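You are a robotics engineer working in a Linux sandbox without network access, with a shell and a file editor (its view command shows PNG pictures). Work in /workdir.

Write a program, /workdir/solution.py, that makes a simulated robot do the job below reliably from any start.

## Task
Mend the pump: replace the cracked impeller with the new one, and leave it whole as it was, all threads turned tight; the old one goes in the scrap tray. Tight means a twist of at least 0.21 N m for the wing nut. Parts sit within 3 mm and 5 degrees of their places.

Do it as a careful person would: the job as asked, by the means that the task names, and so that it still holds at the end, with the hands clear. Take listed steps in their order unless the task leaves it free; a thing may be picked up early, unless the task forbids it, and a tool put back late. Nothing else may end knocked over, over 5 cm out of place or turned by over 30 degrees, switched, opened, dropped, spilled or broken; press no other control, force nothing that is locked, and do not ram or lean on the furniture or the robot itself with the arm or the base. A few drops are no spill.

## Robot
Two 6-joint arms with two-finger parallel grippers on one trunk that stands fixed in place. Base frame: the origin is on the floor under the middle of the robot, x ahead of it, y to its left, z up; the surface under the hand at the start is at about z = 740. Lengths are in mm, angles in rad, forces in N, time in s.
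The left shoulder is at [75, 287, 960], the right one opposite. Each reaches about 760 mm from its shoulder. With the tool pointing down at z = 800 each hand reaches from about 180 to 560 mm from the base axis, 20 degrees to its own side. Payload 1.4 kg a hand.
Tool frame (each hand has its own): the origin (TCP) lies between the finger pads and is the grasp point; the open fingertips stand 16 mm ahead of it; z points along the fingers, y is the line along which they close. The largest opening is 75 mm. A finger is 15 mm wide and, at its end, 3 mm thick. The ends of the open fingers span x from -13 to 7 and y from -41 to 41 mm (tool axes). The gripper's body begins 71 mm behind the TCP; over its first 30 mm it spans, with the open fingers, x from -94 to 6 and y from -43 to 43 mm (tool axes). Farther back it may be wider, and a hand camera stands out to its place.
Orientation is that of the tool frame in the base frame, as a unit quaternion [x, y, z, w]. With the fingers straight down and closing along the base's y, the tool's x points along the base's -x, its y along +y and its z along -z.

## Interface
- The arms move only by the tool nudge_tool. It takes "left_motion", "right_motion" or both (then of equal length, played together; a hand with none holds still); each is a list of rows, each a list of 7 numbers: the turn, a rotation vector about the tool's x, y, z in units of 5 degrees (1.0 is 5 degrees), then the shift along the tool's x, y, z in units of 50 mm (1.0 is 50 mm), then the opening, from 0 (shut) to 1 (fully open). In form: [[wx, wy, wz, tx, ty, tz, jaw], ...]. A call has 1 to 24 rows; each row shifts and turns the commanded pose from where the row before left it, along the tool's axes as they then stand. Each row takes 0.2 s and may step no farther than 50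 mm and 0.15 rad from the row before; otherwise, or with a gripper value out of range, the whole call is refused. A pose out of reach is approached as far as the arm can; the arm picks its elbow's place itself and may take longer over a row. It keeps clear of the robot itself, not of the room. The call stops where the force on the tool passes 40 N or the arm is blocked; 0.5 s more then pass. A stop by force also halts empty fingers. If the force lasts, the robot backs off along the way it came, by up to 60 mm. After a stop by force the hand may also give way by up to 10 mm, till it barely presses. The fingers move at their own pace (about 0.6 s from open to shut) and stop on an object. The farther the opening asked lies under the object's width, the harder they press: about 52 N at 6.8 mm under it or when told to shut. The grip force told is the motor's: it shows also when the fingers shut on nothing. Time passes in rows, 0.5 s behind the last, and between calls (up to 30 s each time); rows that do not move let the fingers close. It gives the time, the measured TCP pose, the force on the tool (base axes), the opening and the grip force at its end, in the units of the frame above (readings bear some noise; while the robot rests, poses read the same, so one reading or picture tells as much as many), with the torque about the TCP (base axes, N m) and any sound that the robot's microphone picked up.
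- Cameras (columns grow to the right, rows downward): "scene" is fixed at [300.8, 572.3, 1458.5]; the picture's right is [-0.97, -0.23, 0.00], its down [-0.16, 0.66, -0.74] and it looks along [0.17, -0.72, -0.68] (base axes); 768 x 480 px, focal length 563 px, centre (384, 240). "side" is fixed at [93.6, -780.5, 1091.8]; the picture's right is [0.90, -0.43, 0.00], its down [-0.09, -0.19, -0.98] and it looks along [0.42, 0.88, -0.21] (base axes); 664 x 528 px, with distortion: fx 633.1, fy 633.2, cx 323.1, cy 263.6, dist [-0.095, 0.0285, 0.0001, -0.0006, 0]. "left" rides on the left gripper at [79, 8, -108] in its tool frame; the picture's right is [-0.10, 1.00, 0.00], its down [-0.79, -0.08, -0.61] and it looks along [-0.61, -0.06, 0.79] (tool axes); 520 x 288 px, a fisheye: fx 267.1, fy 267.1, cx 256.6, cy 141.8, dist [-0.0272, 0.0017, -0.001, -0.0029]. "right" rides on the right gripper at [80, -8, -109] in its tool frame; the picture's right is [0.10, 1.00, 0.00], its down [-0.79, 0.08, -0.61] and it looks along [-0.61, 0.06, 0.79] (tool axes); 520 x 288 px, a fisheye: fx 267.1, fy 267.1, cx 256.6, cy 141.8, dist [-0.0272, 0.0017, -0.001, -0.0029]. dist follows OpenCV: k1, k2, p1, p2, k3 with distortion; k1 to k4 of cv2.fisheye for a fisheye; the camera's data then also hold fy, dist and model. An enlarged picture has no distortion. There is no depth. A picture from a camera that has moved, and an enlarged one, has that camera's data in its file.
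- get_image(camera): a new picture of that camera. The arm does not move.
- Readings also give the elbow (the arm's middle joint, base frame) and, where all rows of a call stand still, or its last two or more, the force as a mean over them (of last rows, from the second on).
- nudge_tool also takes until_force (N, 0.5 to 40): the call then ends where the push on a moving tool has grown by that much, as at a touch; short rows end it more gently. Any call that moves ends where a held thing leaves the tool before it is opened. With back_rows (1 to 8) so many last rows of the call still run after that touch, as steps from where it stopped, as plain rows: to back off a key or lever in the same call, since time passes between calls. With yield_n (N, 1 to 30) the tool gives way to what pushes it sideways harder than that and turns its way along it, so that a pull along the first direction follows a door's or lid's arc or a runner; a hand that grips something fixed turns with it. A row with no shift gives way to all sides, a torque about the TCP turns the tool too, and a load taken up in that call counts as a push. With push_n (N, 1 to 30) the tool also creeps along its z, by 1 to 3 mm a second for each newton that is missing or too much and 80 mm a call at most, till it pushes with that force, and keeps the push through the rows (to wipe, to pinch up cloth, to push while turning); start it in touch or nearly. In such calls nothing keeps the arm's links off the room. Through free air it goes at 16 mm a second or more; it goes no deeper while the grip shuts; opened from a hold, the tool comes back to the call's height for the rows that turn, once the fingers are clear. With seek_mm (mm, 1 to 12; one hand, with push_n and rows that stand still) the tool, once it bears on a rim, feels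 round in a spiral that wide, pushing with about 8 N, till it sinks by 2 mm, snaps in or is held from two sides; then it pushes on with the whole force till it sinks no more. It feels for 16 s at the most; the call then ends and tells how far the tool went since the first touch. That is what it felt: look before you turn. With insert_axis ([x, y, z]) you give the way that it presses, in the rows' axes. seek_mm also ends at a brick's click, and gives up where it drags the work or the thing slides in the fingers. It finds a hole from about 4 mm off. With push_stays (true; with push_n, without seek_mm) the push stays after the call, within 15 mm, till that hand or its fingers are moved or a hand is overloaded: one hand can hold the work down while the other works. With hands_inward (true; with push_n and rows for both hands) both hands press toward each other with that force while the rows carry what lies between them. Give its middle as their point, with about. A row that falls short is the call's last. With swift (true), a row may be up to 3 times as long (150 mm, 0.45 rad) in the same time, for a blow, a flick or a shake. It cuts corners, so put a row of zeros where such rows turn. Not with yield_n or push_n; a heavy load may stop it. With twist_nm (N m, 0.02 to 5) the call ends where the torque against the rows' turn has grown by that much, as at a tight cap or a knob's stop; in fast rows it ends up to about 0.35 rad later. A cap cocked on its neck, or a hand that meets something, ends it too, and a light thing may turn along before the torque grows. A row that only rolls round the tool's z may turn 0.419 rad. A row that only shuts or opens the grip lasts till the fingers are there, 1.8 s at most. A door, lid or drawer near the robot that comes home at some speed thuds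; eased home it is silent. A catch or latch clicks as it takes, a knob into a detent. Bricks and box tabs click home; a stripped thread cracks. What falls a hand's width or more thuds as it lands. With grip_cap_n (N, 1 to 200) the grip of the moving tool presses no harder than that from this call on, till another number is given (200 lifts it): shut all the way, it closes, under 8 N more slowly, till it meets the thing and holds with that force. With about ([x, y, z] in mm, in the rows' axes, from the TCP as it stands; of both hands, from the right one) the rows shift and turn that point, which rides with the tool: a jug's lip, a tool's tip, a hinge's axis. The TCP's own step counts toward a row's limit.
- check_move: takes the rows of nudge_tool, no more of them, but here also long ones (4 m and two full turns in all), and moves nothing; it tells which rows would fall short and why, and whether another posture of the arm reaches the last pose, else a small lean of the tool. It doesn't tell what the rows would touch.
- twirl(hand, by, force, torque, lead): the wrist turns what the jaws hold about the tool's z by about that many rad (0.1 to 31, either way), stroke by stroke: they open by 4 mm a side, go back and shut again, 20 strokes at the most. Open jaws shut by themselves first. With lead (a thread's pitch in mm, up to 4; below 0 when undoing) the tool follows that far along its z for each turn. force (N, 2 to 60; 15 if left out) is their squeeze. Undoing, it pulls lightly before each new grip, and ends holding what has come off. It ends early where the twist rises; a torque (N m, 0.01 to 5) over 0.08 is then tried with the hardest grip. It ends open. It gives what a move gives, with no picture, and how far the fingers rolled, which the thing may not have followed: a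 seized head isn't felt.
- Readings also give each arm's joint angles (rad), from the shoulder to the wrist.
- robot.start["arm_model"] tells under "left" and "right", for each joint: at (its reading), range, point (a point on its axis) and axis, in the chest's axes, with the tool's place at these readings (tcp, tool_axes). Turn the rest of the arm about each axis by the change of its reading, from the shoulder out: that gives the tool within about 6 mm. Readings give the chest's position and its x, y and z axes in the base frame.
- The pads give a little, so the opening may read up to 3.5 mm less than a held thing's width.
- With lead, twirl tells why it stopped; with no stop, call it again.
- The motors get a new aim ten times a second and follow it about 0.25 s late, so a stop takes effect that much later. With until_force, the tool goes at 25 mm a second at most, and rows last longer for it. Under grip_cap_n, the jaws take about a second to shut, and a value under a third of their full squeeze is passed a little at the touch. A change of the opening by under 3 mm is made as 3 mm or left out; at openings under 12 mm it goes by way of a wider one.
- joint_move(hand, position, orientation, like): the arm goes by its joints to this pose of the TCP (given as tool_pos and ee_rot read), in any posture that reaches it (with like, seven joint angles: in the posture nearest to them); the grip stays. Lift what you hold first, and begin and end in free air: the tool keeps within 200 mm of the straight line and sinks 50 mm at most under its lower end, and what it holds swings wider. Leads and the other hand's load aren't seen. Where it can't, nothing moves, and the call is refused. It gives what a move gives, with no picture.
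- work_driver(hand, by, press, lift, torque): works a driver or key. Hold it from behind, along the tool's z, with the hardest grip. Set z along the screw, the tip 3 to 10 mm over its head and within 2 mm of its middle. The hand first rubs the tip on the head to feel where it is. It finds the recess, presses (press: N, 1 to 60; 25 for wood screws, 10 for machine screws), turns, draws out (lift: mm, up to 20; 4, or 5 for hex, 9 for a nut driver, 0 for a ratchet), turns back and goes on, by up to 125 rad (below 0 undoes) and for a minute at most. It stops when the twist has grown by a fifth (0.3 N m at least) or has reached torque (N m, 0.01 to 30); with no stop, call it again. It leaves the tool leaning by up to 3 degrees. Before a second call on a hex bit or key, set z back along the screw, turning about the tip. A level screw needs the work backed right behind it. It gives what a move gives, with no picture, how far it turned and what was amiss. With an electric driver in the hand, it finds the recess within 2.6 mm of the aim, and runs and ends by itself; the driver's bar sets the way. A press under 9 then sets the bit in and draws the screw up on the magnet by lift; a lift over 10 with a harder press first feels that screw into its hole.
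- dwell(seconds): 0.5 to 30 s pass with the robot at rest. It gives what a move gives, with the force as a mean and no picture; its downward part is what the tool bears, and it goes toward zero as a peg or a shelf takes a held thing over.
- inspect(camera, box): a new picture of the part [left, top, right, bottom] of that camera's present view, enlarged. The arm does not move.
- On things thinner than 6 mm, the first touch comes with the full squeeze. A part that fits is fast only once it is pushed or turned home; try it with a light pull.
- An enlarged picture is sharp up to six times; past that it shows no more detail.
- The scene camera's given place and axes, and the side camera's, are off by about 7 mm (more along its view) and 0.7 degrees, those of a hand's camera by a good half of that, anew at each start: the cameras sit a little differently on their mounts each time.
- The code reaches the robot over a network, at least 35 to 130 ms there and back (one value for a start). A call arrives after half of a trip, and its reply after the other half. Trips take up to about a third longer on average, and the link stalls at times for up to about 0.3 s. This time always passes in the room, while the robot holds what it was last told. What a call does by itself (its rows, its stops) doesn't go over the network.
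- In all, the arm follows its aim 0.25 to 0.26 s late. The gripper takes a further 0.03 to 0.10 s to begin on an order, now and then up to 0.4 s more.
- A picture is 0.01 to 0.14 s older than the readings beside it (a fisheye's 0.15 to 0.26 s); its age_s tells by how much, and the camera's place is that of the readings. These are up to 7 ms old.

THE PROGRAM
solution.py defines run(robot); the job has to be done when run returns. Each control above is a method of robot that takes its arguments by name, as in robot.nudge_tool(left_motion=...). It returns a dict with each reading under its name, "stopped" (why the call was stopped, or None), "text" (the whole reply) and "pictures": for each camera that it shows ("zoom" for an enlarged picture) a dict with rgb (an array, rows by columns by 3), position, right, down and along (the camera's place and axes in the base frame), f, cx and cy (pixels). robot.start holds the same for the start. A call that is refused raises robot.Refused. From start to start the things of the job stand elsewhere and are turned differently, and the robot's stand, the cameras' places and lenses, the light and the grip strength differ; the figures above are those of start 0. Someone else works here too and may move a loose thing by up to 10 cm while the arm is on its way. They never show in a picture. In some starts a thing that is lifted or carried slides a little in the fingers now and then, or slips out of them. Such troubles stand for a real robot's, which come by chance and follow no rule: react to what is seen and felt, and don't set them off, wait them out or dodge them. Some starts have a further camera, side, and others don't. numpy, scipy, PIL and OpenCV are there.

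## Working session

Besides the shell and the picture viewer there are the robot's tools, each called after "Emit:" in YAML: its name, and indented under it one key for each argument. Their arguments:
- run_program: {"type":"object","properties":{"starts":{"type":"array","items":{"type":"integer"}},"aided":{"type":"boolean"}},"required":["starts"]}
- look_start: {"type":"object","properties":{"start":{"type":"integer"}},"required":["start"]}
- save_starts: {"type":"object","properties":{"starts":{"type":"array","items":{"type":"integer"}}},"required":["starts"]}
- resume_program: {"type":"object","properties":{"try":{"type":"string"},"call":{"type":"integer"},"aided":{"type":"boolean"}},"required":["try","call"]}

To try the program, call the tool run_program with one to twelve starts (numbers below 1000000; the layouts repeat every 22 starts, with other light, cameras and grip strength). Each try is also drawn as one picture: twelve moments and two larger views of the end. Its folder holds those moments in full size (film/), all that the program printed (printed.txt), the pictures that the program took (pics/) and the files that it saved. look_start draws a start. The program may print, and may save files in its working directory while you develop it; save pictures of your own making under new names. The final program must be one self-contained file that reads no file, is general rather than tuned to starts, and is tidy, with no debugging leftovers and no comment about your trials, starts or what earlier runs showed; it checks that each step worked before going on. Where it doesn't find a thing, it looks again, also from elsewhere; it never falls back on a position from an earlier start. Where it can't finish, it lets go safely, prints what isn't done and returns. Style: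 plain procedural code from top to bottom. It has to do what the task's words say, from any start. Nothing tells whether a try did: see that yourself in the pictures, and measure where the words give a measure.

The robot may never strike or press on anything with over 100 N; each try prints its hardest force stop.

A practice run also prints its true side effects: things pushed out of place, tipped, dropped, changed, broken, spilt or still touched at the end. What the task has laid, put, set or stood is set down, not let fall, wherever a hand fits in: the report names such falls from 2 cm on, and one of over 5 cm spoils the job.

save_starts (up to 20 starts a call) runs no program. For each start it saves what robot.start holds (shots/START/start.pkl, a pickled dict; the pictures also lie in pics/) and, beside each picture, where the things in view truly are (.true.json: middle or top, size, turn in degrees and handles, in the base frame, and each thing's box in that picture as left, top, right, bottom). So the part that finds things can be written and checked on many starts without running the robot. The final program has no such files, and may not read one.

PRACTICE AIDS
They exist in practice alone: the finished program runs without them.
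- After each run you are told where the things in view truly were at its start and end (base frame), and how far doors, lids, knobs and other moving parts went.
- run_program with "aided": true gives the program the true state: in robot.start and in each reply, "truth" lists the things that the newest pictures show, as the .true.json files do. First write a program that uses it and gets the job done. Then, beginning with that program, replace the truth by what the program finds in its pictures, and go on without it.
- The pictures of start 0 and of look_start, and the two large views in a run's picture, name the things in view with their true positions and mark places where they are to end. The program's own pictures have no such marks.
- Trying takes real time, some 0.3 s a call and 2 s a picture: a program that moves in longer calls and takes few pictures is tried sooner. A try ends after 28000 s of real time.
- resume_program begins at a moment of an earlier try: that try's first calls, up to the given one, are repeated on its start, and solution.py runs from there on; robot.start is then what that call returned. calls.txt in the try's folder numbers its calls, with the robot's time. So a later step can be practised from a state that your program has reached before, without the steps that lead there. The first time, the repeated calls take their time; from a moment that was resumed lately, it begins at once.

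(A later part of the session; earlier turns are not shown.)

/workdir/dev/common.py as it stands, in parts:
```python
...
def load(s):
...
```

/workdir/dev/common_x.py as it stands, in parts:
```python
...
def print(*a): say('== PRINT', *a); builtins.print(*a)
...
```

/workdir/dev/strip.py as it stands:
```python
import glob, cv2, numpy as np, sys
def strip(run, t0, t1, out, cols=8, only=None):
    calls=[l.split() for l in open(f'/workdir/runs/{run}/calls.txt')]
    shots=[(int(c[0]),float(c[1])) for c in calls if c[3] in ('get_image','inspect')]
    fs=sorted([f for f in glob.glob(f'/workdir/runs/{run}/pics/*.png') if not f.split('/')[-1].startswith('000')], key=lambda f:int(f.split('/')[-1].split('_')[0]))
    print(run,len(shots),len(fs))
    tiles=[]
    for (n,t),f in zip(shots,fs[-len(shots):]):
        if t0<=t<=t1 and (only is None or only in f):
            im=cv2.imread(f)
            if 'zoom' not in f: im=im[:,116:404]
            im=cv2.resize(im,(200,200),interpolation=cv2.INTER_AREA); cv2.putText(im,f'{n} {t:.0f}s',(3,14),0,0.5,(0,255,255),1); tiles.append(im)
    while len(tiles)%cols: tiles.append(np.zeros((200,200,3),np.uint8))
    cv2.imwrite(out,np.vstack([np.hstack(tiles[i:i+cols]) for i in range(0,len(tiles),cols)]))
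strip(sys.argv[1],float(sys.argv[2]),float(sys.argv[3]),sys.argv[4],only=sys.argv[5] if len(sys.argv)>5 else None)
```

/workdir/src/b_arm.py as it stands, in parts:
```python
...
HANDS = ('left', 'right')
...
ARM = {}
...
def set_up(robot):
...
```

View /workdir/v/m210.png

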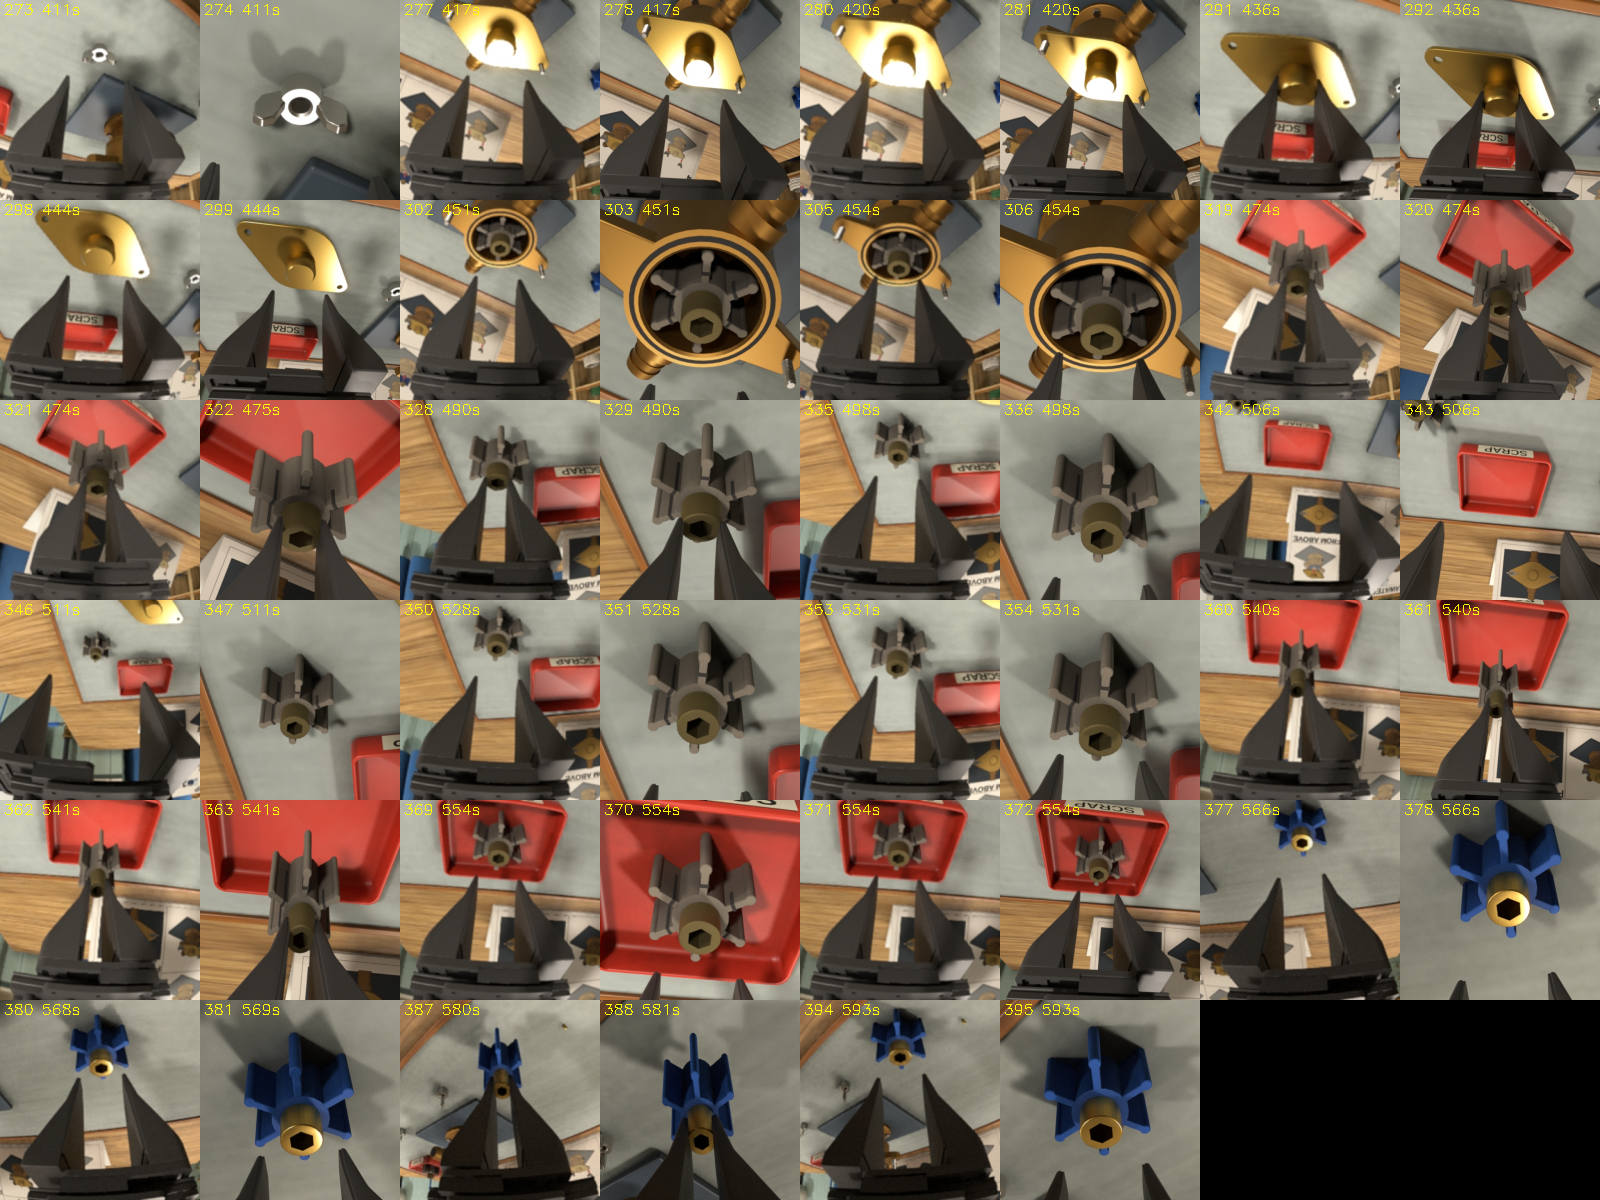

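View /workdir/v/m207.png

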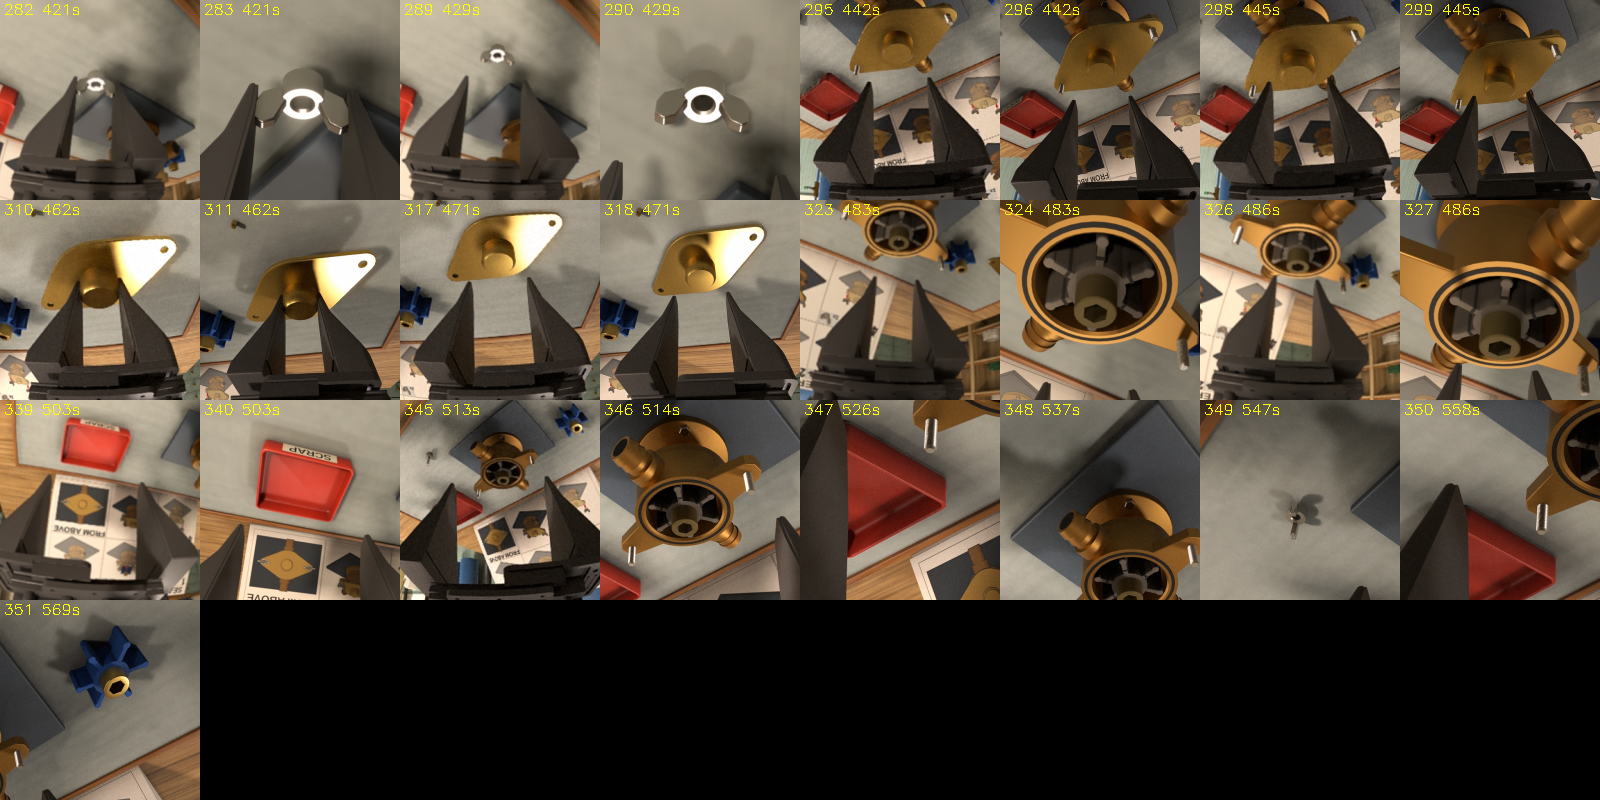

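View /workdir/v/m202.png

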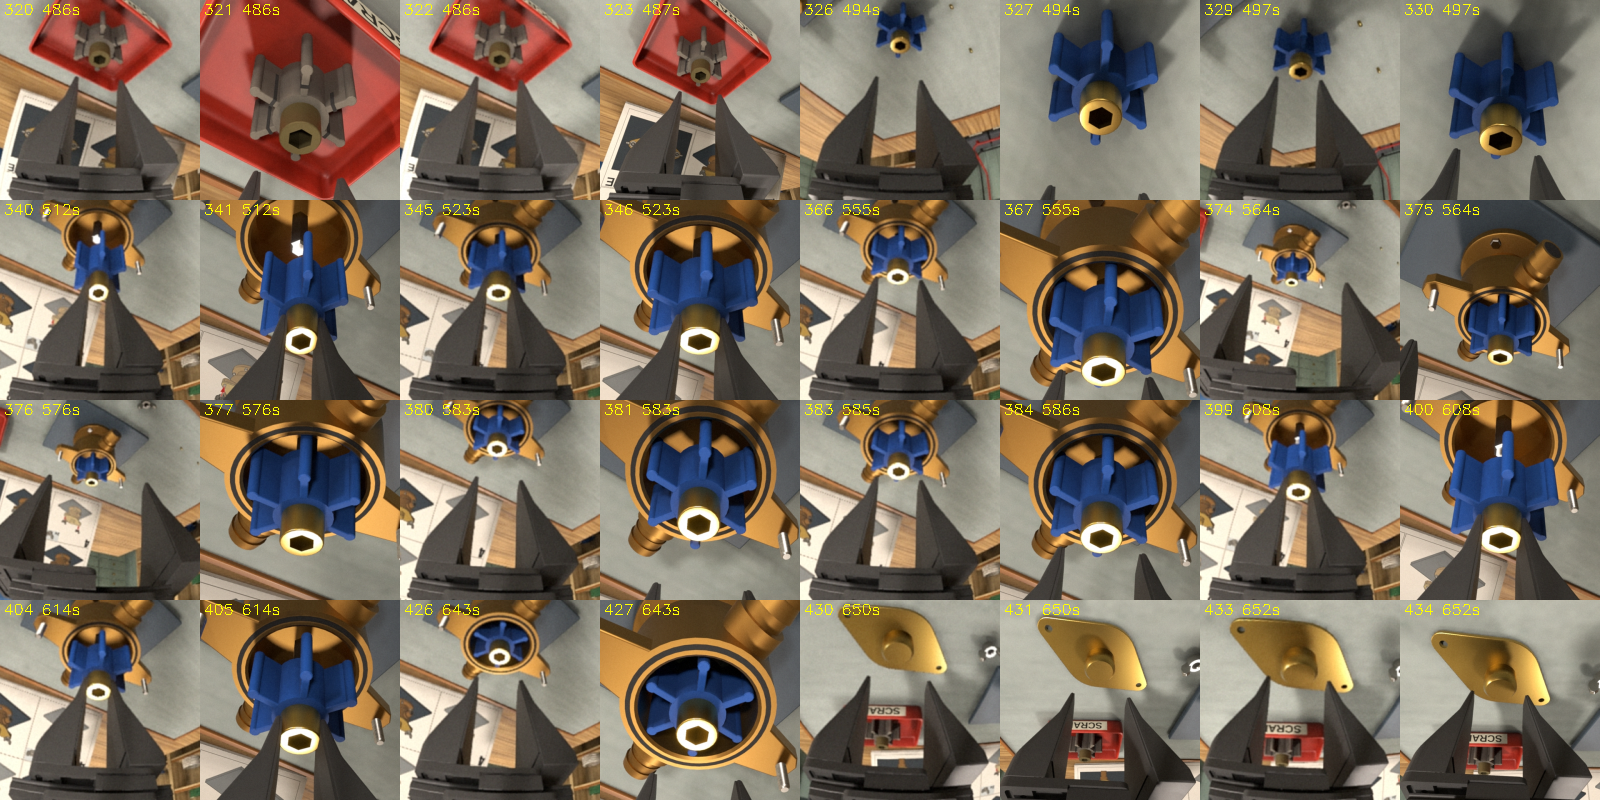

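Emit:
run_program:
  starts: [138,139,146]

```text
start 138: the program ran to its end; ended at 989 s after 695 calls; force stops 0; side effects: none; picture: runs/049_start138/film.png
truly, at the start (base frame, mm): new impeller middle [416.0, 107.0, 774.0], turned 175.0 degrees; pump cover middle [405.0, -50.0, 843.0], turned -90.0 degrees; wing nut middle [405.0, 8.0, 846.0], turned -90.0 degrees; wing nut middle [405.0, -108.0, 846.0], turned -90.0 degrees; scrap tray top [475.0, -280.0, 756.0], turned -90.0 degrees; pump body middle [405.0, -50.0, 801.0], turned -90.0 degrees; pump work board middle [405.0, -50.0, 750.0], turned -90.0 degrees; scrap tray middle [475.0, -280.0, 764.0], turned -90.0 degrees
truly, at the end (base frame, mm): new impeller middle [405.0, -50.0, 824.0], turned 150.0 degrees; pump cover middle [405.0, -51.0, 843.0], turned -90.0 degrees; wing nut middle [405.0, 8.0, 846.0], turned 176.0 degrees; wing nut middle [405.0, -108.0, 847.0], turned -67.0 degrees; cracked impeller middle [476.0, -280.0, 778.0], turned -90.0 degrees; scrap tray top [475.0, -280.0, 756.0], turned -90.0 degrees; scrap tray middle [475.0, -280.0, 764.0], turned -90.0 degrees; pump body middle [405.0, -50.0, 801.0], turned -90.0 degrees; pump work board middle [405.0, -50.0, 750.0], turned -90.0 degrees

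start 139: the program ran to its end; ended at 1041 s after 713 calls; force stops 0; side effects: none; picture: runs/049_start139/film.png
truly, at the start (base frame, mm): new impeller middle [447.0, 199.0, 774.0], turned -63.0 degrees; pump cover middle [405.0, -50.0, 843.0], turned -90.0 degrees; wing nut middle [405.0, 8.0, 846.0], turned -90.0 degrees; wing nut middle [405.0, -108.0, 846.0], turned -90.0 degrees; scrap tray top [475.0, -280.0, 756.0], turned -90.0 degrees; pump body middle [405.0, -50.0, 801.0], turned -90.0 degrees; pump work board middle [405.0, -50.0, 750.0], turned -90.0 degrees; scrap tray middle [475.0, -280.0, 764.0], turned -90.0 degrees
truly, at the end (base frame, mm): new impeller middle [405.0, -50.0, 824.0], turned -90.0 degrees; pump cover middle [404.0, -50.0, 843.0], turned -90.0 degrees; wing nut middle [405.0, 8.0, 846.0], turned -80.0 degrees; wing nut middle [405.0, -108.0, 847.0], turned -73.0 degrees; cracked impeller middle [474.0, -280.0, 778.0], turned -90.0 degrees; scrap tray top [475.0, -280.0, 756.0], turned -90.0 degrees; scrap tray middle [475.0, -280.0, 764.0], turned -90.0 degrees; pump body middle [405.0, -50.0, 801.0], turned -90.0 degrees; pump work board middle [405.0, -50.0, 750.0], turned -90.0 degrees

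start 146: the program ran to its end; ended at 1166 s after 834 calls; force stops 0; side effects: none; picture: runs/049_start146/film.png
truly, at the start (base frame, mm): new impeller middle [491.0, 291.0, 774.0], turned -116.0 degrees; pump cover middle [505.0, 100.0, 843.0], turned -90.0 degrees; wing nut middle [505.0, 158.0, 846.0], turned -90.0 degrees; wing nut middle [505.0, 42.0, 846.0], turned -90.0 degrees; scrap tray top [575.0, -130.0, 756.0], turned -90.0 degrees; pump body middle [505.0, 100.0, 801.0], turned -90.0 degrees; pump work board middle [505.0, 100.0, 750.0], turned -90.0 degrees; scrap tray middle [575.0, -130.0, 764.0], turned -90.0 degrees
truly, at the end (base frame, mm): new impeller middle [506.0, 99.0, 824.0], turned -150.0 degrees; pump cover middle [506.0, 99.0, 843.0], turned -89.0 degrees; wing nut middle [505.0, 157.0, 846.0], turned 17.0 degrees; wing nut middle [506.0, 41.0, 846.0], turned 44.0 degrees; cracked impeller middle [577.0, -131.0, 778.0], turned -90.0 degrees; scrap tray top [575.0, -130.0, 756.0], turned -90.0 degrees; pump body middle [505.0, 99.0, 801.0], turned -90.0 degrees; scrap tray middle [575.0, -130.0, 764.0], turned -90.0 degrees; pump work board middle [505.0, 100.0, 750.0], turned -90.0 degrees
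```

Emit:
run_program:
  starts: [212,213,214,215,216,217,218,219,220,221]

```text
start 212: the program ran to its end; ended at 1138 s after 814 calls; force stops 0; side effects: none; picture: runs/050_start212/film.png
truly, at the start (base frame, mm): new impeller middle [491.0, 291.0, 774.0], turned -116.0 degrees; pump cover middle [505.0, 100.0, 843.0], turned -90.0 degrees; wing nut middle [505.0, 158.0, 846.0], turned -90.0 degrees; wing nut middle [505.0, 42.0, 846.0], turned -90.0 degrees; scrap tray top [575.0, -130.0, 756.0], turned -90.0 degrees; pump body middle [505.0, 100.0, 801.0], turned -90.0 degrees; pump work board middle [505.0, 100.0, 750.0], turned -90.0 degrees; scrap tray middle [575.0, -130.0, 764.0], turned -90.0 degrees
truly, at the end (base frame, mm): new impeller middle [505.0, 100.0, 824.0], turned -150.0 degrees; pump cover middle [505.0, 100.0, 843.0], turned -90.0 degrees; wing nut middle [505.0, 158.0, 846.0], turned 13.0 degrees; wing nut middle [505.0, 42.0, 846.0], turned 31.0 degrees; cracked impeller middle [578.0, -133.0, 778.0], turned -90.0 degrees; scrap tray top [575.0, -130.0, 756.0], turned -90.0 degrees; pump body middle [505.0, 100.0, 801.0], turned -90.0 degrees; scrap tray middle [575.0, -130.0, 764.0], turned -90.0 degrees; pump work board middle [505.0, 100.0, 750.0], turned -90.0 degrees

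start 213: the program ran to its end; ended at 1036 s after 725 calls; force stops 0; side effects: none; picture: runs/050_start213/film.png
truly, at the start (base frame, mm): new impeller middle [419.0, 34.0, 774.0], turned 81.0 degrees; pump cover middle [455.0, -100.0, 843.0], turned -90.0 degrees; wing nut middle [455.0, -42.0, 846.0], turned -90.0 degrees; wing nut middle [455.0, -158.0, 846.0], turned -90.0 degrees; scrap tray top [525.0, -330.0, 756.0], turned -90.0 degrees; pump body middle [455.0, -100.0, 801.0], turned -90.0 degrees; pump work board middle [455.0, -100.0, 750.0], turned -90.0 degrees; scrap tray middle [525.0, -330.0, 764.0], turned -90.0 degrees
truly, at the end (base frame, mm): new impeller middle [455.0, -100.0, 824.0], turned 90.0 degrees; pump cover middle [455.0, -100.0, 843.0], turned -90.0 degrees; wing nut middle [455.0, -42.0, 846.0], turned 77.0 degrees; wing nut middle [455.0, -158.0, 847.0], turned -75.0 degrees; cracked impeller middle [523.0, -328.0, 778.0], turned -90.0 degrees; scrap tray top [525.0, -330.0, 756.0], turned -90.0 degrees; scrap tray middle [525.0, -330.0, 764.0], turned -90.0 degrees; pump body middle [455.0, -100.0, 801.0], turned -90.0 degrees; pump work board middle [455.0, -100.0, 750.0], turned -90.0 degrees

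start 214: the program ran to its end; ended at 1104 s after 751 calls; force stops 0; side effects: none; picture: runs/050_start214/film.png
truly, at the start (base frame, mm): new impeller middle [407.0, 134.0, 774.0], turned 178.0 degrees; pump cover middle [405.0, -50.0, 843.0], turned -90.0 degrees; wing nut middle [405.0, 8.0, 846.0], turned -90.0 degrees; wing nut middle [405.0, -108.0, 846.0], turned -90.0 degrees; scrap tray top [475.0, -280.0, 756.0], turned -90.0 degrees; pump body middle [405.0, -50.0, 801.0], turned -90.0 degrees; pump work board middle [405.0, -50.0, 750.0], turned -90.0 degrees; scrap tray middle [475.0, -280.0, 764.0], turned -90.0 degrees
truly, at the end (base frame, mm): new impeller middle [405.0, -50.0, 824.0], turned 150.0 degrees; pump cover middle [405.0, -51.0, 843.0], turned -90.0 degrees; wing nut middle [405.0, 8.0, 846.0], turned -1.0 degrees; wing nut middle [405.0, -108.0, 846.0], turned -81.0 degrees; cracked impeller middle [474.0, -280.0, 778.0], turned -90.0 degrees; scrap tray top [475.0, -280.0, 756.0], turned -90.0 degrees; scrap tray middle [475.0, -280.0, 764.0], turned -90.0 degrees; pump body middle [405.0, -50.0, 801.0], turned -90.0 degrees; pump work board middle [405.0, -50.0, 750.0], turned -90.0 degrees

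start 215: the program ran to its end; ended at 1104 s after 753 calls; force stops 0; side effects: none; picture: runs/050_start215/film.png
truly, at the start (base frame, mm): new impeller middle [432.0, 250.0, 774.0], turned 43.0 degrees; pump cover middle [455.0, 0.0, 843.0], turned -90.0 degrees; wing nut middle [455.0, 58.0, 846.0], turned -90.0 degrees; wing nut middle [455.0, -58.0, 846.0], turned -90.0 degrees; scrap tray top [525.0, -230.0, 756.0], turned -90.0 degrees; pump body middle [455.0, 0.0, 801.0], turned -90.0 degrees; pump work board middle [455.0, 0.0, 750.0], turned -90.0 degrees; scrap tray middle [525.0, -230.0, 764.0], turned -90.0 degrees
truly, at the end (base frame, mm): new impeller middle [456.0, 0.0, 824.0], turned 30.0 degrees; pump cover middle [455.0, 0.0, 843.0], turned -90.0 degrees; wing nut middle [455.0, 58.0, 846.0], turned 12.0 degrees; wing nut middle [455.0, -58.0, 847.0], turned -44.0 degrees; cracked impeller middle [526.0, -230.0, 778.0], turned -90.0 degrees; scrap tray top [525.0, -230.0, 756.0], turned -90.0 degrees; scrap tray middle [525.0, -230.0, 764.0], turned -90.0 degrees

start 216: the program ran to its end; ended at 1128 s after 771 calls; force stops 0; side effects: none; picture: runs/050_start216/film.png
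truly, at the start (base frame, mm): new impeller middle [511.0, 269.0, 774.0], turned 45.0 degrees; pump cover middle [455.0, 0.0, 843.0], turned -90.0 degrees; wing nut middle [455.0, 58.0, 846.0], turned -90.0 degrees; wing nut middle [455.0, -58.0, 846.0], turned -90.0 degrees; scrap tray top [525.0, -230.0, 756.0], turned -90.0 degrees; pump body middle [455.0, 0.0, 801.0], turned -90.0 degrees; pump work board middle [455.0, 0.0, 750.0], turned -90.0 degrees; scrap tray middle [525.0, -230.0, 764.0], turned -90.0 degrees
truly, at the end (base frame, mm): new impeller middle [455.0, 0.0, 824.0], turned 30.0 degrees; pump cover middle [455.0, -1.0, 843.0], turned -90.0 degrees; wing nut middle [455.0, 58.0, 846.0], turned 96.0 degrees; wing nut middle [455.0, -58.0, 847.0], turned 109.0 degrees; cracked impeller middle [525.0, -227.0, 778.0], turned -90.0 degrees; scrap tray top [525.0, -230.0, 756.0], turned -90.0 degrees; scrap tray middle [525.0, -230.0, 764.0], turned -90.0 degrees
Mishap: the left nut is not where it was.

start 217: the program ran to its end; ended at 1042 s after 728 calls; force stops 0; side effects: none; picture: runs/050_start217/film.png
truly, at the start (base frame, mm): new impeller middle [410.0, 329.0, 774.0], turned 129.0 degrees; pump cover middle [405.0, 50.0, 843.0], turned -90.0 degrees; wing nut middle [405.0, 108.0, 846.0], turned -90.0 degrees; wing nut middle [405.0, -8.0, 846.0], turned -90.0 degrees; scrap tray top [475.0, -180.0, 756.0], turned -90.0 degrees; pump body middle [405.0, 50.0, 801.0], turned -90.0 degrees; pump work board middle [405.0, 50.0, 750.0], turned -90.0 degrees; scrap tray middle [475.0, -180.0, 764.0], turned -90.0 degrees
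truly, at the end (base frame, mm): new impeller middle [405.0, 50.0, 824.0], turned 150.0 degrees; pump cover middle [405.0, 50.0, 843.0], turned -90.0 degrees; wing nut middle [405.0, 108.0, 846.0], turned 12.0 degrees; wing nut middle [405.0, -8.0, 847.0], turned -45.0 degrees; cracked impeller middle [475.0, -182.0, 778.0], turned -90.0 degrees; scrap tray top [475.0, -180.0, 756.0], turned -90.0 degrees; scrap tray middle [475.0, -180.0, 764.0], turned -90.0 degrees; pump body middle [405.0, 50.0, 801.0], turned -90.0 degrees; pump work board middle [405.0, 50.0, 750.0], turned -90.0 degrees

start 218: the program ran to its end; ended at 1069 s after 754 calls; force stops 0; side effects: none; picture: runs/050_start218/film.png
truly, at the start (base frame, mm): new impeller middle [438.0, 171.0, 774.0], turned -41.0 degrees; pump cover middle [455.0, 0.0, 843.0], turned -90.0 degrees; wing nut middle [455.0, 58.0, 846.0], turned -90.0 degrees; wing nut middle [455.0, -58.0, 846.0], turned -90.0 degrees; scrap tray top [525.0, -230.0, 756.0], turned -90.0 degrees; pump body middle [455.0, 0.0, 801.0], turned -90.0 degrees; scrap tray middle [525.0, -230.0, 764.0], turned -90.0 degrees; pump work board middle [455.0, 0.0, 750.0], turned -90.0 degrees
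truly, at the end (base frame, mm): new impeller middle [455.0, 0.0, 824.0], turned -30.0 degrees; pump cover middle [455.0, 0.0, 843.0], turned -89.0 degrees; wing nut middle [455.0, 58.0, 846.0], turned 1.0 degrees; wing nut middle [455.0, -58.0, 847.0], turned -68.0 degrees; cracked impeller middle [524.0, -230.0, 778.0], turned -90.0 degrees; scrap tray top [525.0, -230.0, 756.0], turned -90.0 degrees; scrap tray middle [525.0, -230.0, 764.0], turned -90.0 degrees

start 219: the program ran to its end; ended at 1166 s after 683 calls; force stops 0; side effects: none; picture: runs/050_start219/film.png
truly, at the start (base frame, mm): new impeller middle [398.0, 93.0, 774.0], turned -139.0 degrees; pump cover middle [455.0, -100.0, 843.0], turned -90.0 degrees; wing nut middle [455.0, -42.0, 846.0], turned -90.0 degrees; wing nut middle [455.0, -158.0, 846.0], turned -90.0 degrees; scrap tray top [525.0, -330.0, 756.0], turned -90.0 degrees; pump body middle [455.0, -100.0, 801.0], turned -90.0 degrees; pump work board middle [455.0, -100.0, 750.0], turned -90.0 degrees; scrap tray middle [525.0, -330.0, 764.0], turned -90.0 degrees
truly, at the end (base frame, mm): new impeller middle [455.0, -100.0, 824.0], turned -150.0 degrees; pump cover middle [368.0, -172.0, 764.0], turned -72.0 degrees; wing nut middle [352.0, -42.0, 762.0], turned 128.0 degrees; wing nut middle [366.0, -204.0, 763.0], turned 112.0 degrees; cracked impeller middle [524.0, -329.0, 778.0], turned -90.0 degrees; scrap tray top [525.0, -330.0, 756.0], turned -90.0 degrees; scrap tray middle [525.0, -330.0, 764.0], turned -90.0 degrees; pump body middle [455.0, -100.0, 801.0], turned -90.0 degrees; pump work board middle [455.0, -100.0, 750.0], turned -90.0 degrees
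Mishap: the cover slipped out of the fingers.
Mishap: the fingers did not close on the cover.
Mishap: the new impeller is not where it was.
Mishap: the cover is not where it was.
Mishap: the fingers did not close on the cover.
Mishap: the cover is not where it was.
Mishap: the fingers did not close on the cover.
Mishap: the fingers did not close on the cover.
Mishap: the fingers did not close on the cover.
Stopped: too many mishaps with the cover. Not done: put the cover back, tighten the left nut, tighten the right nut.

start 220: the program ran to its end; ended at 1059 s after 737 calls; force stops 0; side effects: none; picture: runs/050_start220/film.png
truly, at the start (base frame, mm): new impeller middle [436.0, 197.0, 774.0], turned -101.0 degrees; pump cover middle [455.0, -50.0, 843.0], turned -90.0 degrees; wing nut middle [455.0, 8.0, 846.0], turned -90.0 degrees; wing nut middle [455.0, -108.0, 846.0], turned -90.0 degrees; scrap tray top [525.0, -280.0, 756.0], turned -90.0 degrees; pump body middle [455.0, -50.0, 801.0], turned -90.0 degrees; pump work board middle [455.0, -50.0, 750.0], turned -90.0 degrees; scrap tray middle [525.0, -280.0, 764.0], turned -90.0 degrees
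truly, at the end (base frame, mm): new impeller middle [455.0, -50.0, 824.0], turned -90.0 degrees; pump cover middle [455.0, -50.0, 843.0], turned -90.0 degrees; wing nut middle [455.0, 8.0, 846.0], turned -101.0 degrees; wing nut middle [455.0, -108.0, 847.0], turned -74.0 degrees; cracked impeller middle [527.0, -276.0, 778.0], turned -89.0 degrees; scrap tray top [525.0, -280.0, 756.0], turned -90.0 degrees; scrap tray middle [525.0, -280.0, 764.0], turned -90.0 degrees; pump body middle [455.0, -50.0, 801.0], turned -90.0 degrees; pump work board middle [455.0, -50.0, 750.0], turned -90.0 degrees

start 221: the program ran to its end; ended at 1126 s after 753 calls; force stops 0; side effects: none; picture: runs/050_start221/film.png
truly, at the start (base frame, mm): new impeller middle [388.0, 210.0, 774.0], turned -165.0 degrees; pump cover middle [405.0, 50.0, 843.0], turned -90.0 degrees; wing nut middle [405.0, 108.0, 846.0], turned -90.0 degrees; wing nut middle [405.0, -8.0, 846.0], turned -90.0 degrees; scrap tray top [475.0, -180.0, 756.0], turned -90.0 degrees; pump body middle [405.0, 50.0, 801.0], turned -90.0 degrees; pump work board middle [405.0, 50.0, 750.0], turned -90.0 degrees; scrap tray middle [475.0, -180.0, 764.0], turned -90.0 degrees
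truly, at the end (base frame, mm): new impeller middle [405.0, 50.0, 824.0], turned -150.0 degrees; pump cover middle [405.0, 51.0, 843.0], turned -90.0 degrees; wing nut middle [405.0, 108.0, 846.0], turned 18.0 degrees; wing nut middle [405.0, -8.0, 847.0], turned 127.0 degrees; cracked impeller middle [473.0, -179.0, 778.0], turned -90.0 degrees; scrap tray top [475.0, -180.0, 756.0], turned -90.0 degrees; scrap tray middle [475.0, -180.0, 764.0], turned -90.0 degrees; pump body middle [405.0, 50.0, 801.0], turned -90.0 degrees; pump work board middle [405.0, 50.0, 750.0], turned -90.0 degrees
```

```bash
cd /workdir; cat src/[a-x]_*.py | cmp - solution.py && echo same as src; cp solution.py bak/solution_048.py; python3 dev/strip.py 050_start219 370 640 v/m219a.png; python3 dev/strip.py 050_start219 640 1170 v/m219b.png zoom
```

```text
same as src
050_start219 243 243
050_start219 243 243
```

View /workdir/v/m219a.png

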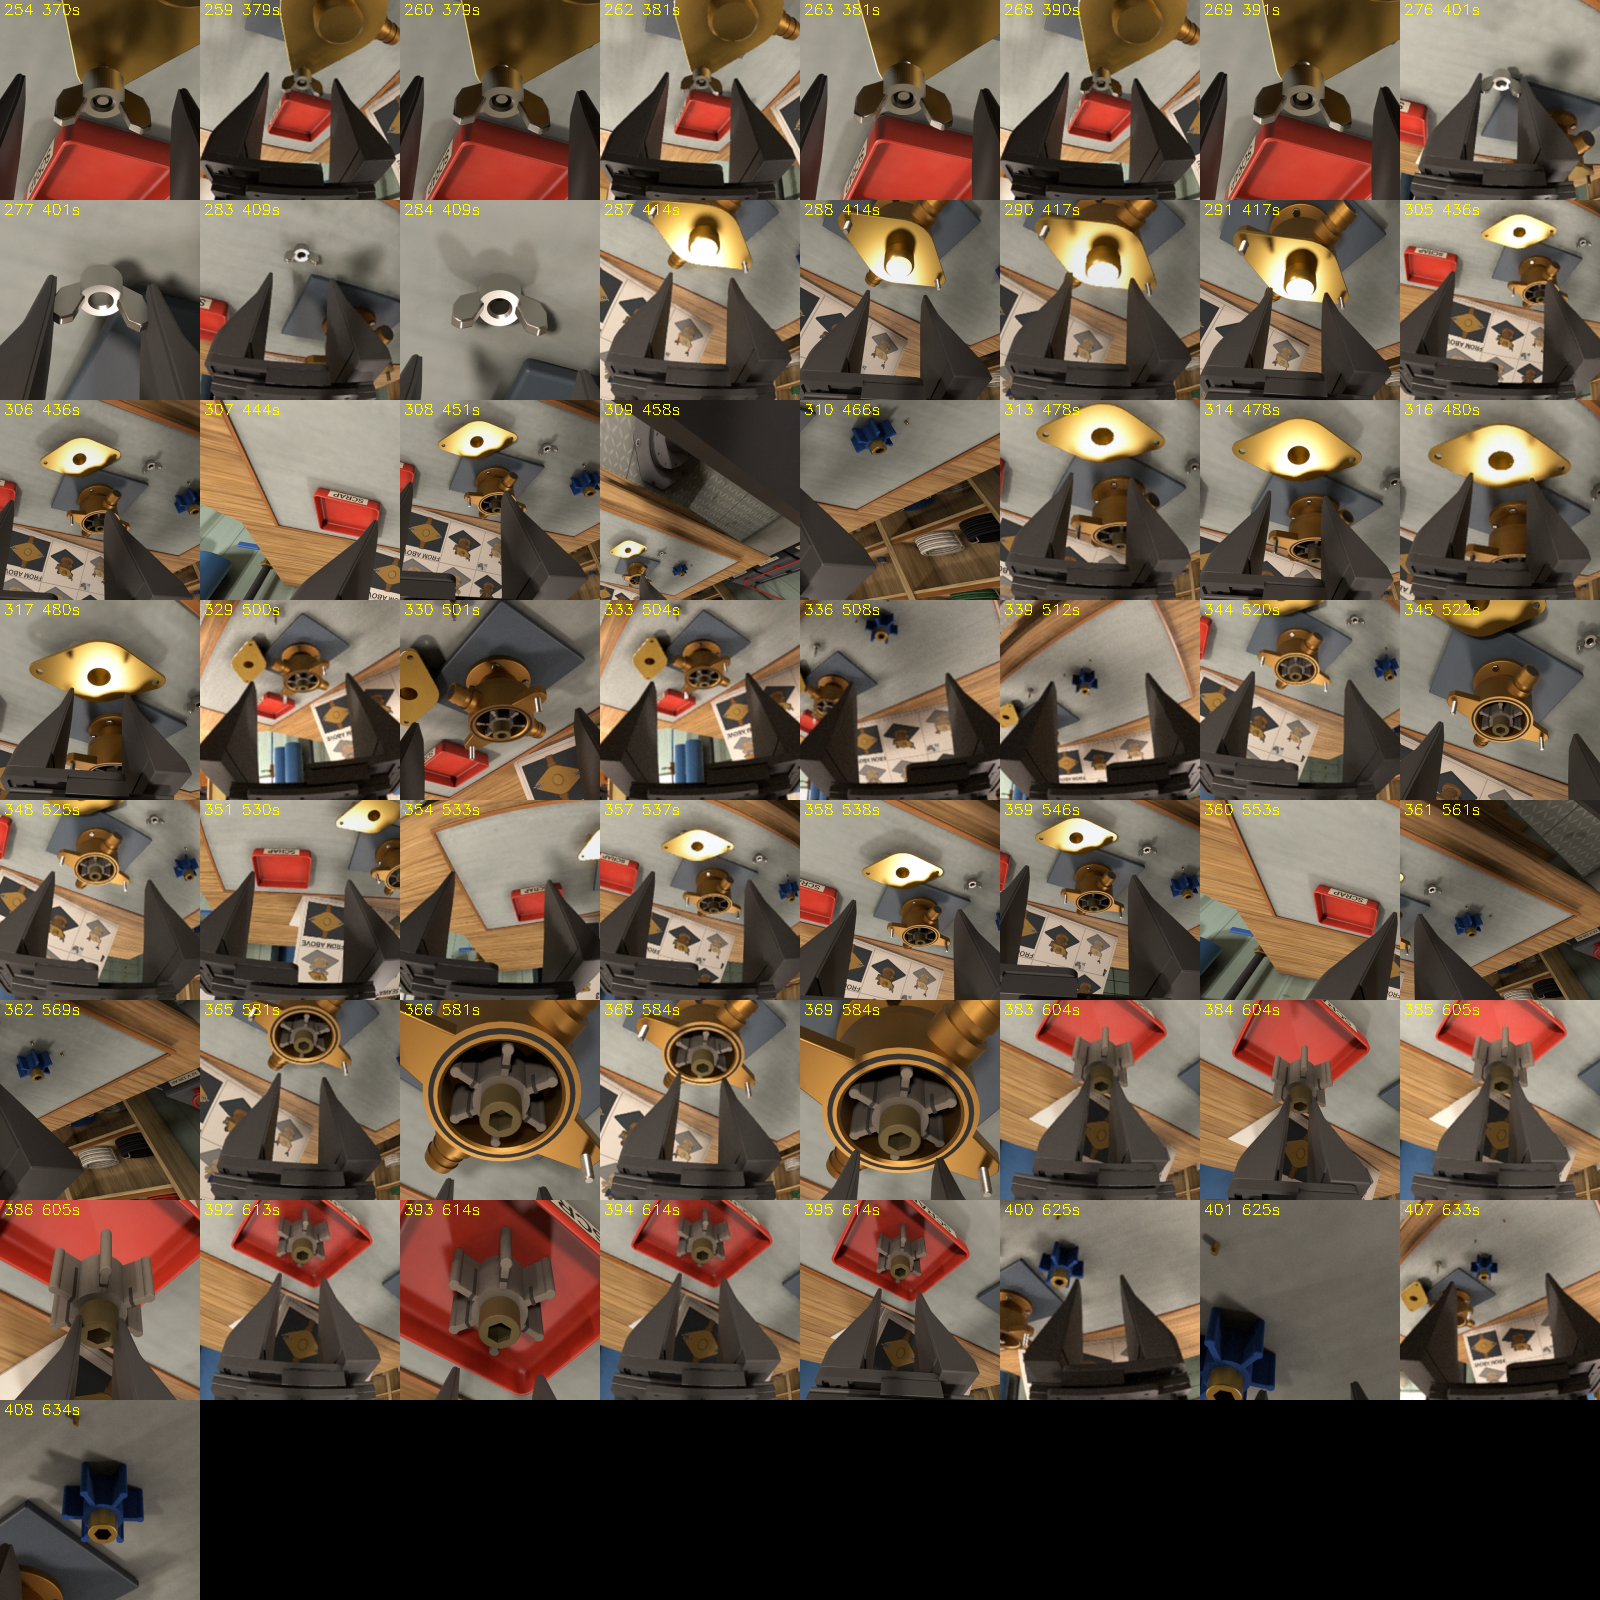

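View /workdir/v/m219b.png

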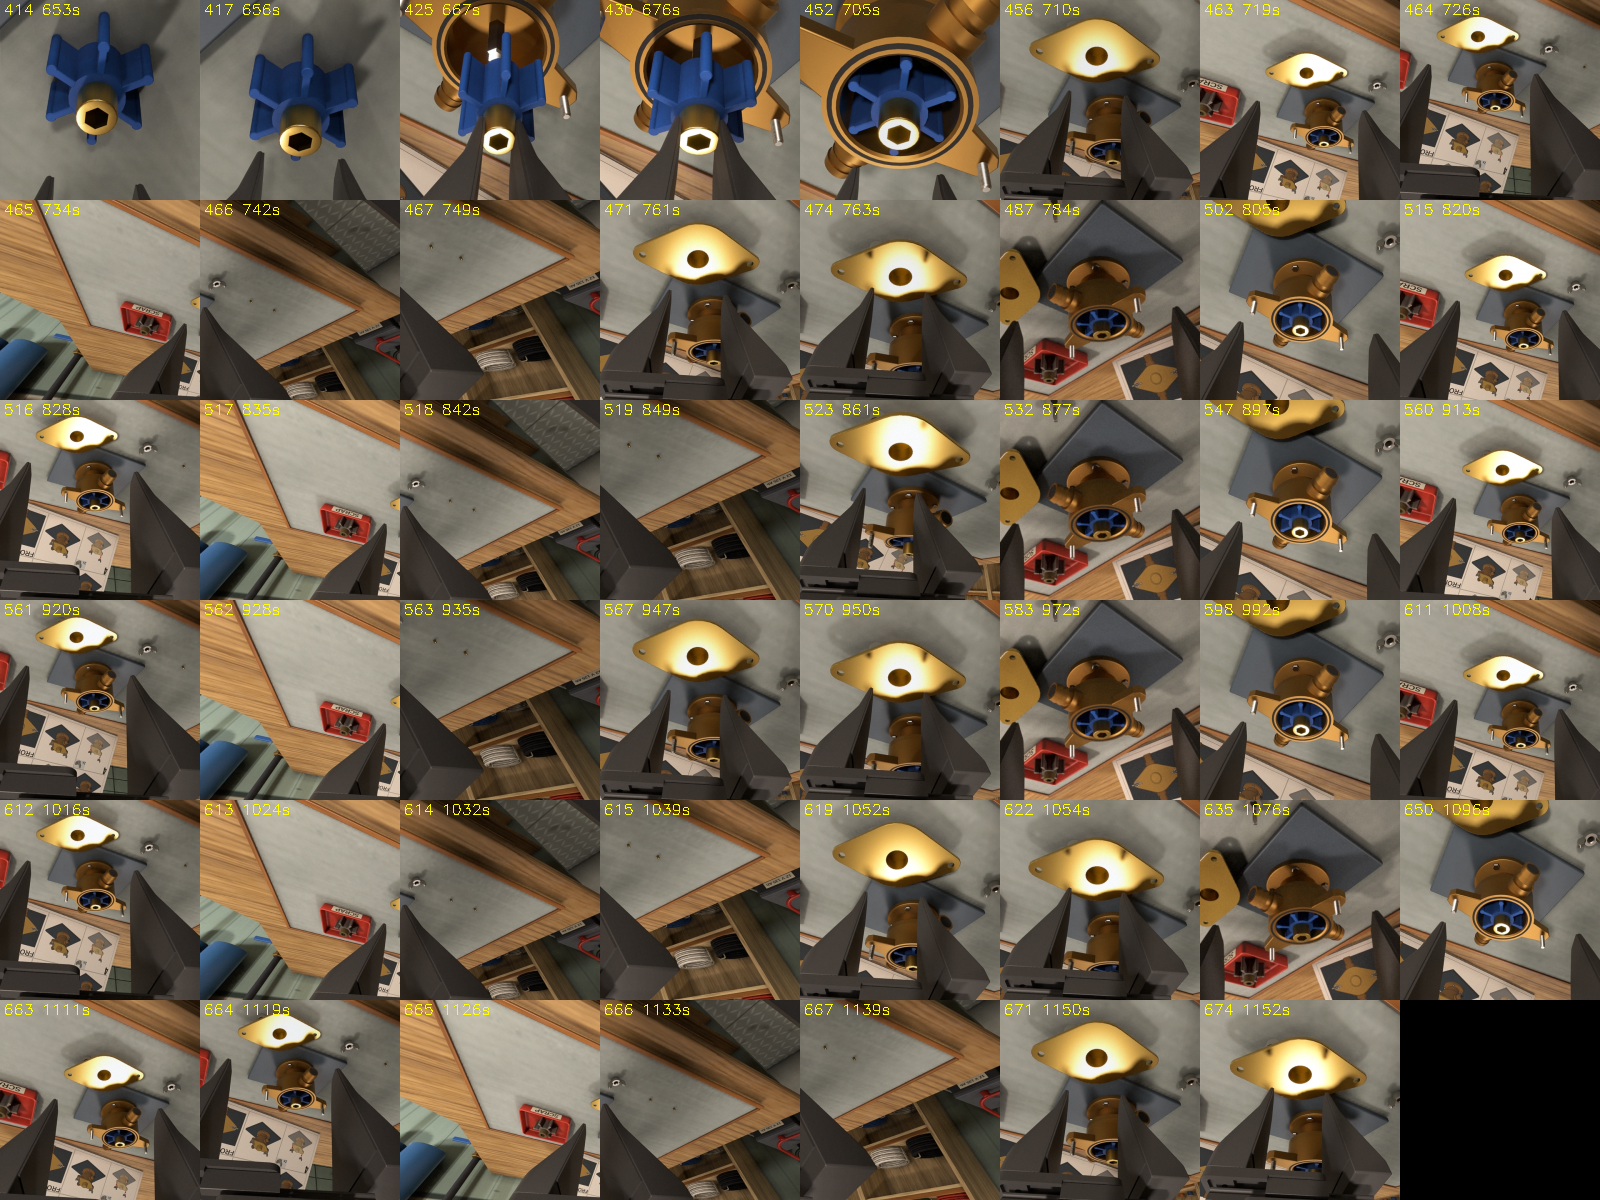

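```bash
cd /workdir/dev; cat common.py | head -40; cat > fl1.py <<'EOF'
import sys, glob
sys.path.insert(0, '/workdir/dev')
from common import load
for f in sorted(glob.glob('/workdir/src/[a-x]_*.py')): exec(compile(open(f).read(), f, 'exec'))
np.set_printoptions(precision=2, suppress=True, linewidth=220)
class R: pass
d, T = load(0); r = R(); r.start = d; set_up(r)
for h in HANDS:
    a = ARM[h]; print(h, a['range'].T, a['zero']); print(a['points']); print(a['axes']); print(a['tool'])
EOF
python3 fl1.py; cat o5.py; ls ../runs | tail -40 | tr '\n' ' '
```

```text
import pickle,json,glob,numpy as np,cv2
def load(s):
    d=pickle.load(open(f'/workdir/shots/{s}/start.pkl','rb'))
    T={}
    for f in glob.glob(f'/workdir/shots/{s}/pics/*.true.json'):
        for t in json.load(open(f))['things']:
            if 'centre' in t:
                T.setdefault(t['name'],[])
                if not any(u['centre']==t['centre'] for u in T[t['name']]): T[t['name']].append(t)
    return d,T
def sheet(ims,cols,path,scale=1):
    h=max(i.shape[0] for i in ims); w=max(i.shape[1] for i in ims)
    rows=(len(ims)+cols-1)//cols
    S=np.zeros((rows*h,cols*w,3),np.uint8)
    for k,i in enumerate(ims):
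        if i.ndim==2: i=np.dstack([i]*3)
        S[k//cols*h:k//cols*h+i.shape[0],k%cols*w:k%cols*w+i.shape[1]]=i
    if scale!=1: S=cv2.resize(S,None,fx=scale,fy=scale,interpolation=cv2.INTER_AREA if scale<1 else cv2.INTER_CUBIC)
    cv2.imwrite(path,S[...,::-1])
def pics(run):
    return [e[1] for e in pickle.load(open(f'/workdir/runs/{run}/log.pkl','rb')) if e[0]=='pic']
def label(im,t,s=0.7):
    im=im.copy(); cv2.putText(im,str(t),(5,22),0,s,(255,0,255),2); return im
left [[-2.58 -1.54  0.03 -1.54  0.03 -2.06]
 [ 3.02  2.06  3.05  1.54  3.11  2.06]] [0.71 0.18 1.49 1.46 1.58 0.71]
[[ 60.  300.  -40.9]
 [ 75.1 286.9   0. ]
 [111.  256.  259.7]
 [300.2  92.8 294.3]
 [330.8  66.5 220.7]
 [301.4  92.3 185. ]]
[[ 0.    0.   -1.  ]
 [ 0.65  0.76  0.  ]
 [ 0.65  0.76  0.  ]
 [ 0.65  0.76  0.  ]
 [ 0.76 -0.65  0.01]
 [-0.01 -0.    1.  ]]
[[ -1.     0.     0.01 259.3 ]
 [  0.     1.     0.    92.5 ]
 [ -0.01   0.    -1.    53.4 ]
 [  0.     0.     0.     1.  ]]
right [[-2.58 -1.54  0.03 -1.54  0.03 -2.06]
 [ 3.02  2.06  3.05  1.54  3.11  2.06]] [0.43 0.09 1.6  1.44 1.56 0.43]
[[  60.  -300.   -40.9]
 [  78.1 -291.6    0. ]
 [ 100.  -281.5  262.9]
 [ 327.2 -176.3  293.7]
 [ 363.7 -159.4  220.1]
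 [ 328.1 -175.5  184.4]]
[[ 0.    0.    1.  ]
 [-0.42  0.91  0.  ]
 [-0.42  0.91  0.  ]
 [-0.42  0.91  0.  ]
 [-0.91 -0.42 -0.01]
 [ 0.01  0.01 -1.  ]]
[[  -1.      0.      0.01  284.8 ]
 [   0.      1.      0.01 -173.7 ]
 [  -0.01    0.01   -1.     53.1 ]
 [   0.      0.      0.      1.  ]]
def run(robot):
    robot = restore(robot, CP)
    try:
        for name in NUTS * 2:
            hand = come_to_nut(name); angle = regrip(hand, name, -1, 7); T = []; y0 = true_of(name, PLACE[name]); a0 = angle
            for i in range(12):
                angle = stroke(hand, name, angle, max(angle - 2.5, -95)); a = ARM[hand]
                T.append((round(angle_at(hand, name, tool_pose(hand))), round(float(a['torque'][2] + np.cross(tool_pose(hand)[:3, 3] - PLACE[name][:3, 3], a['force'])[2] / 1000), 2), a['gap']))
                if len(T) > 1 and T[-1][1] + T[-2][1] > 0.8: break
            play(hand, [aim_for(hand, a['q'])] * 2); jaws(hand, SWING_GAP, 1); turn_to(hand, name, 0); move(hand, at(z=25) @ tool_pose(hand), stride=12); find_on_pump(hand, name)
            print(name, round(a0), T, y0[1][1], true_of(name, PLACE[name])[1][1])
    except Exception:
        import traceback; say(traceback.format_exc())
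CP='040_start141/cp_768.pkl'
040_start137 040_start138 040_start139 040_start140 040_start141 040_start142 040_start146 040_start168 041_start139 042_start5 043_start139 044_start141 045_start141 046_start141 047_start141 048_start200 048_start201 048_start202 048_start203 048_start204 048_start205 048_start206 048_start207 048_start208 048_start209 048_start210 048_start211 049_start138 049_start139 049_start146 050_start212 050_start213 050_start214 050_start215 050_start216 050_start217 050_start218 050_start219 050_start220 050_start221 
```

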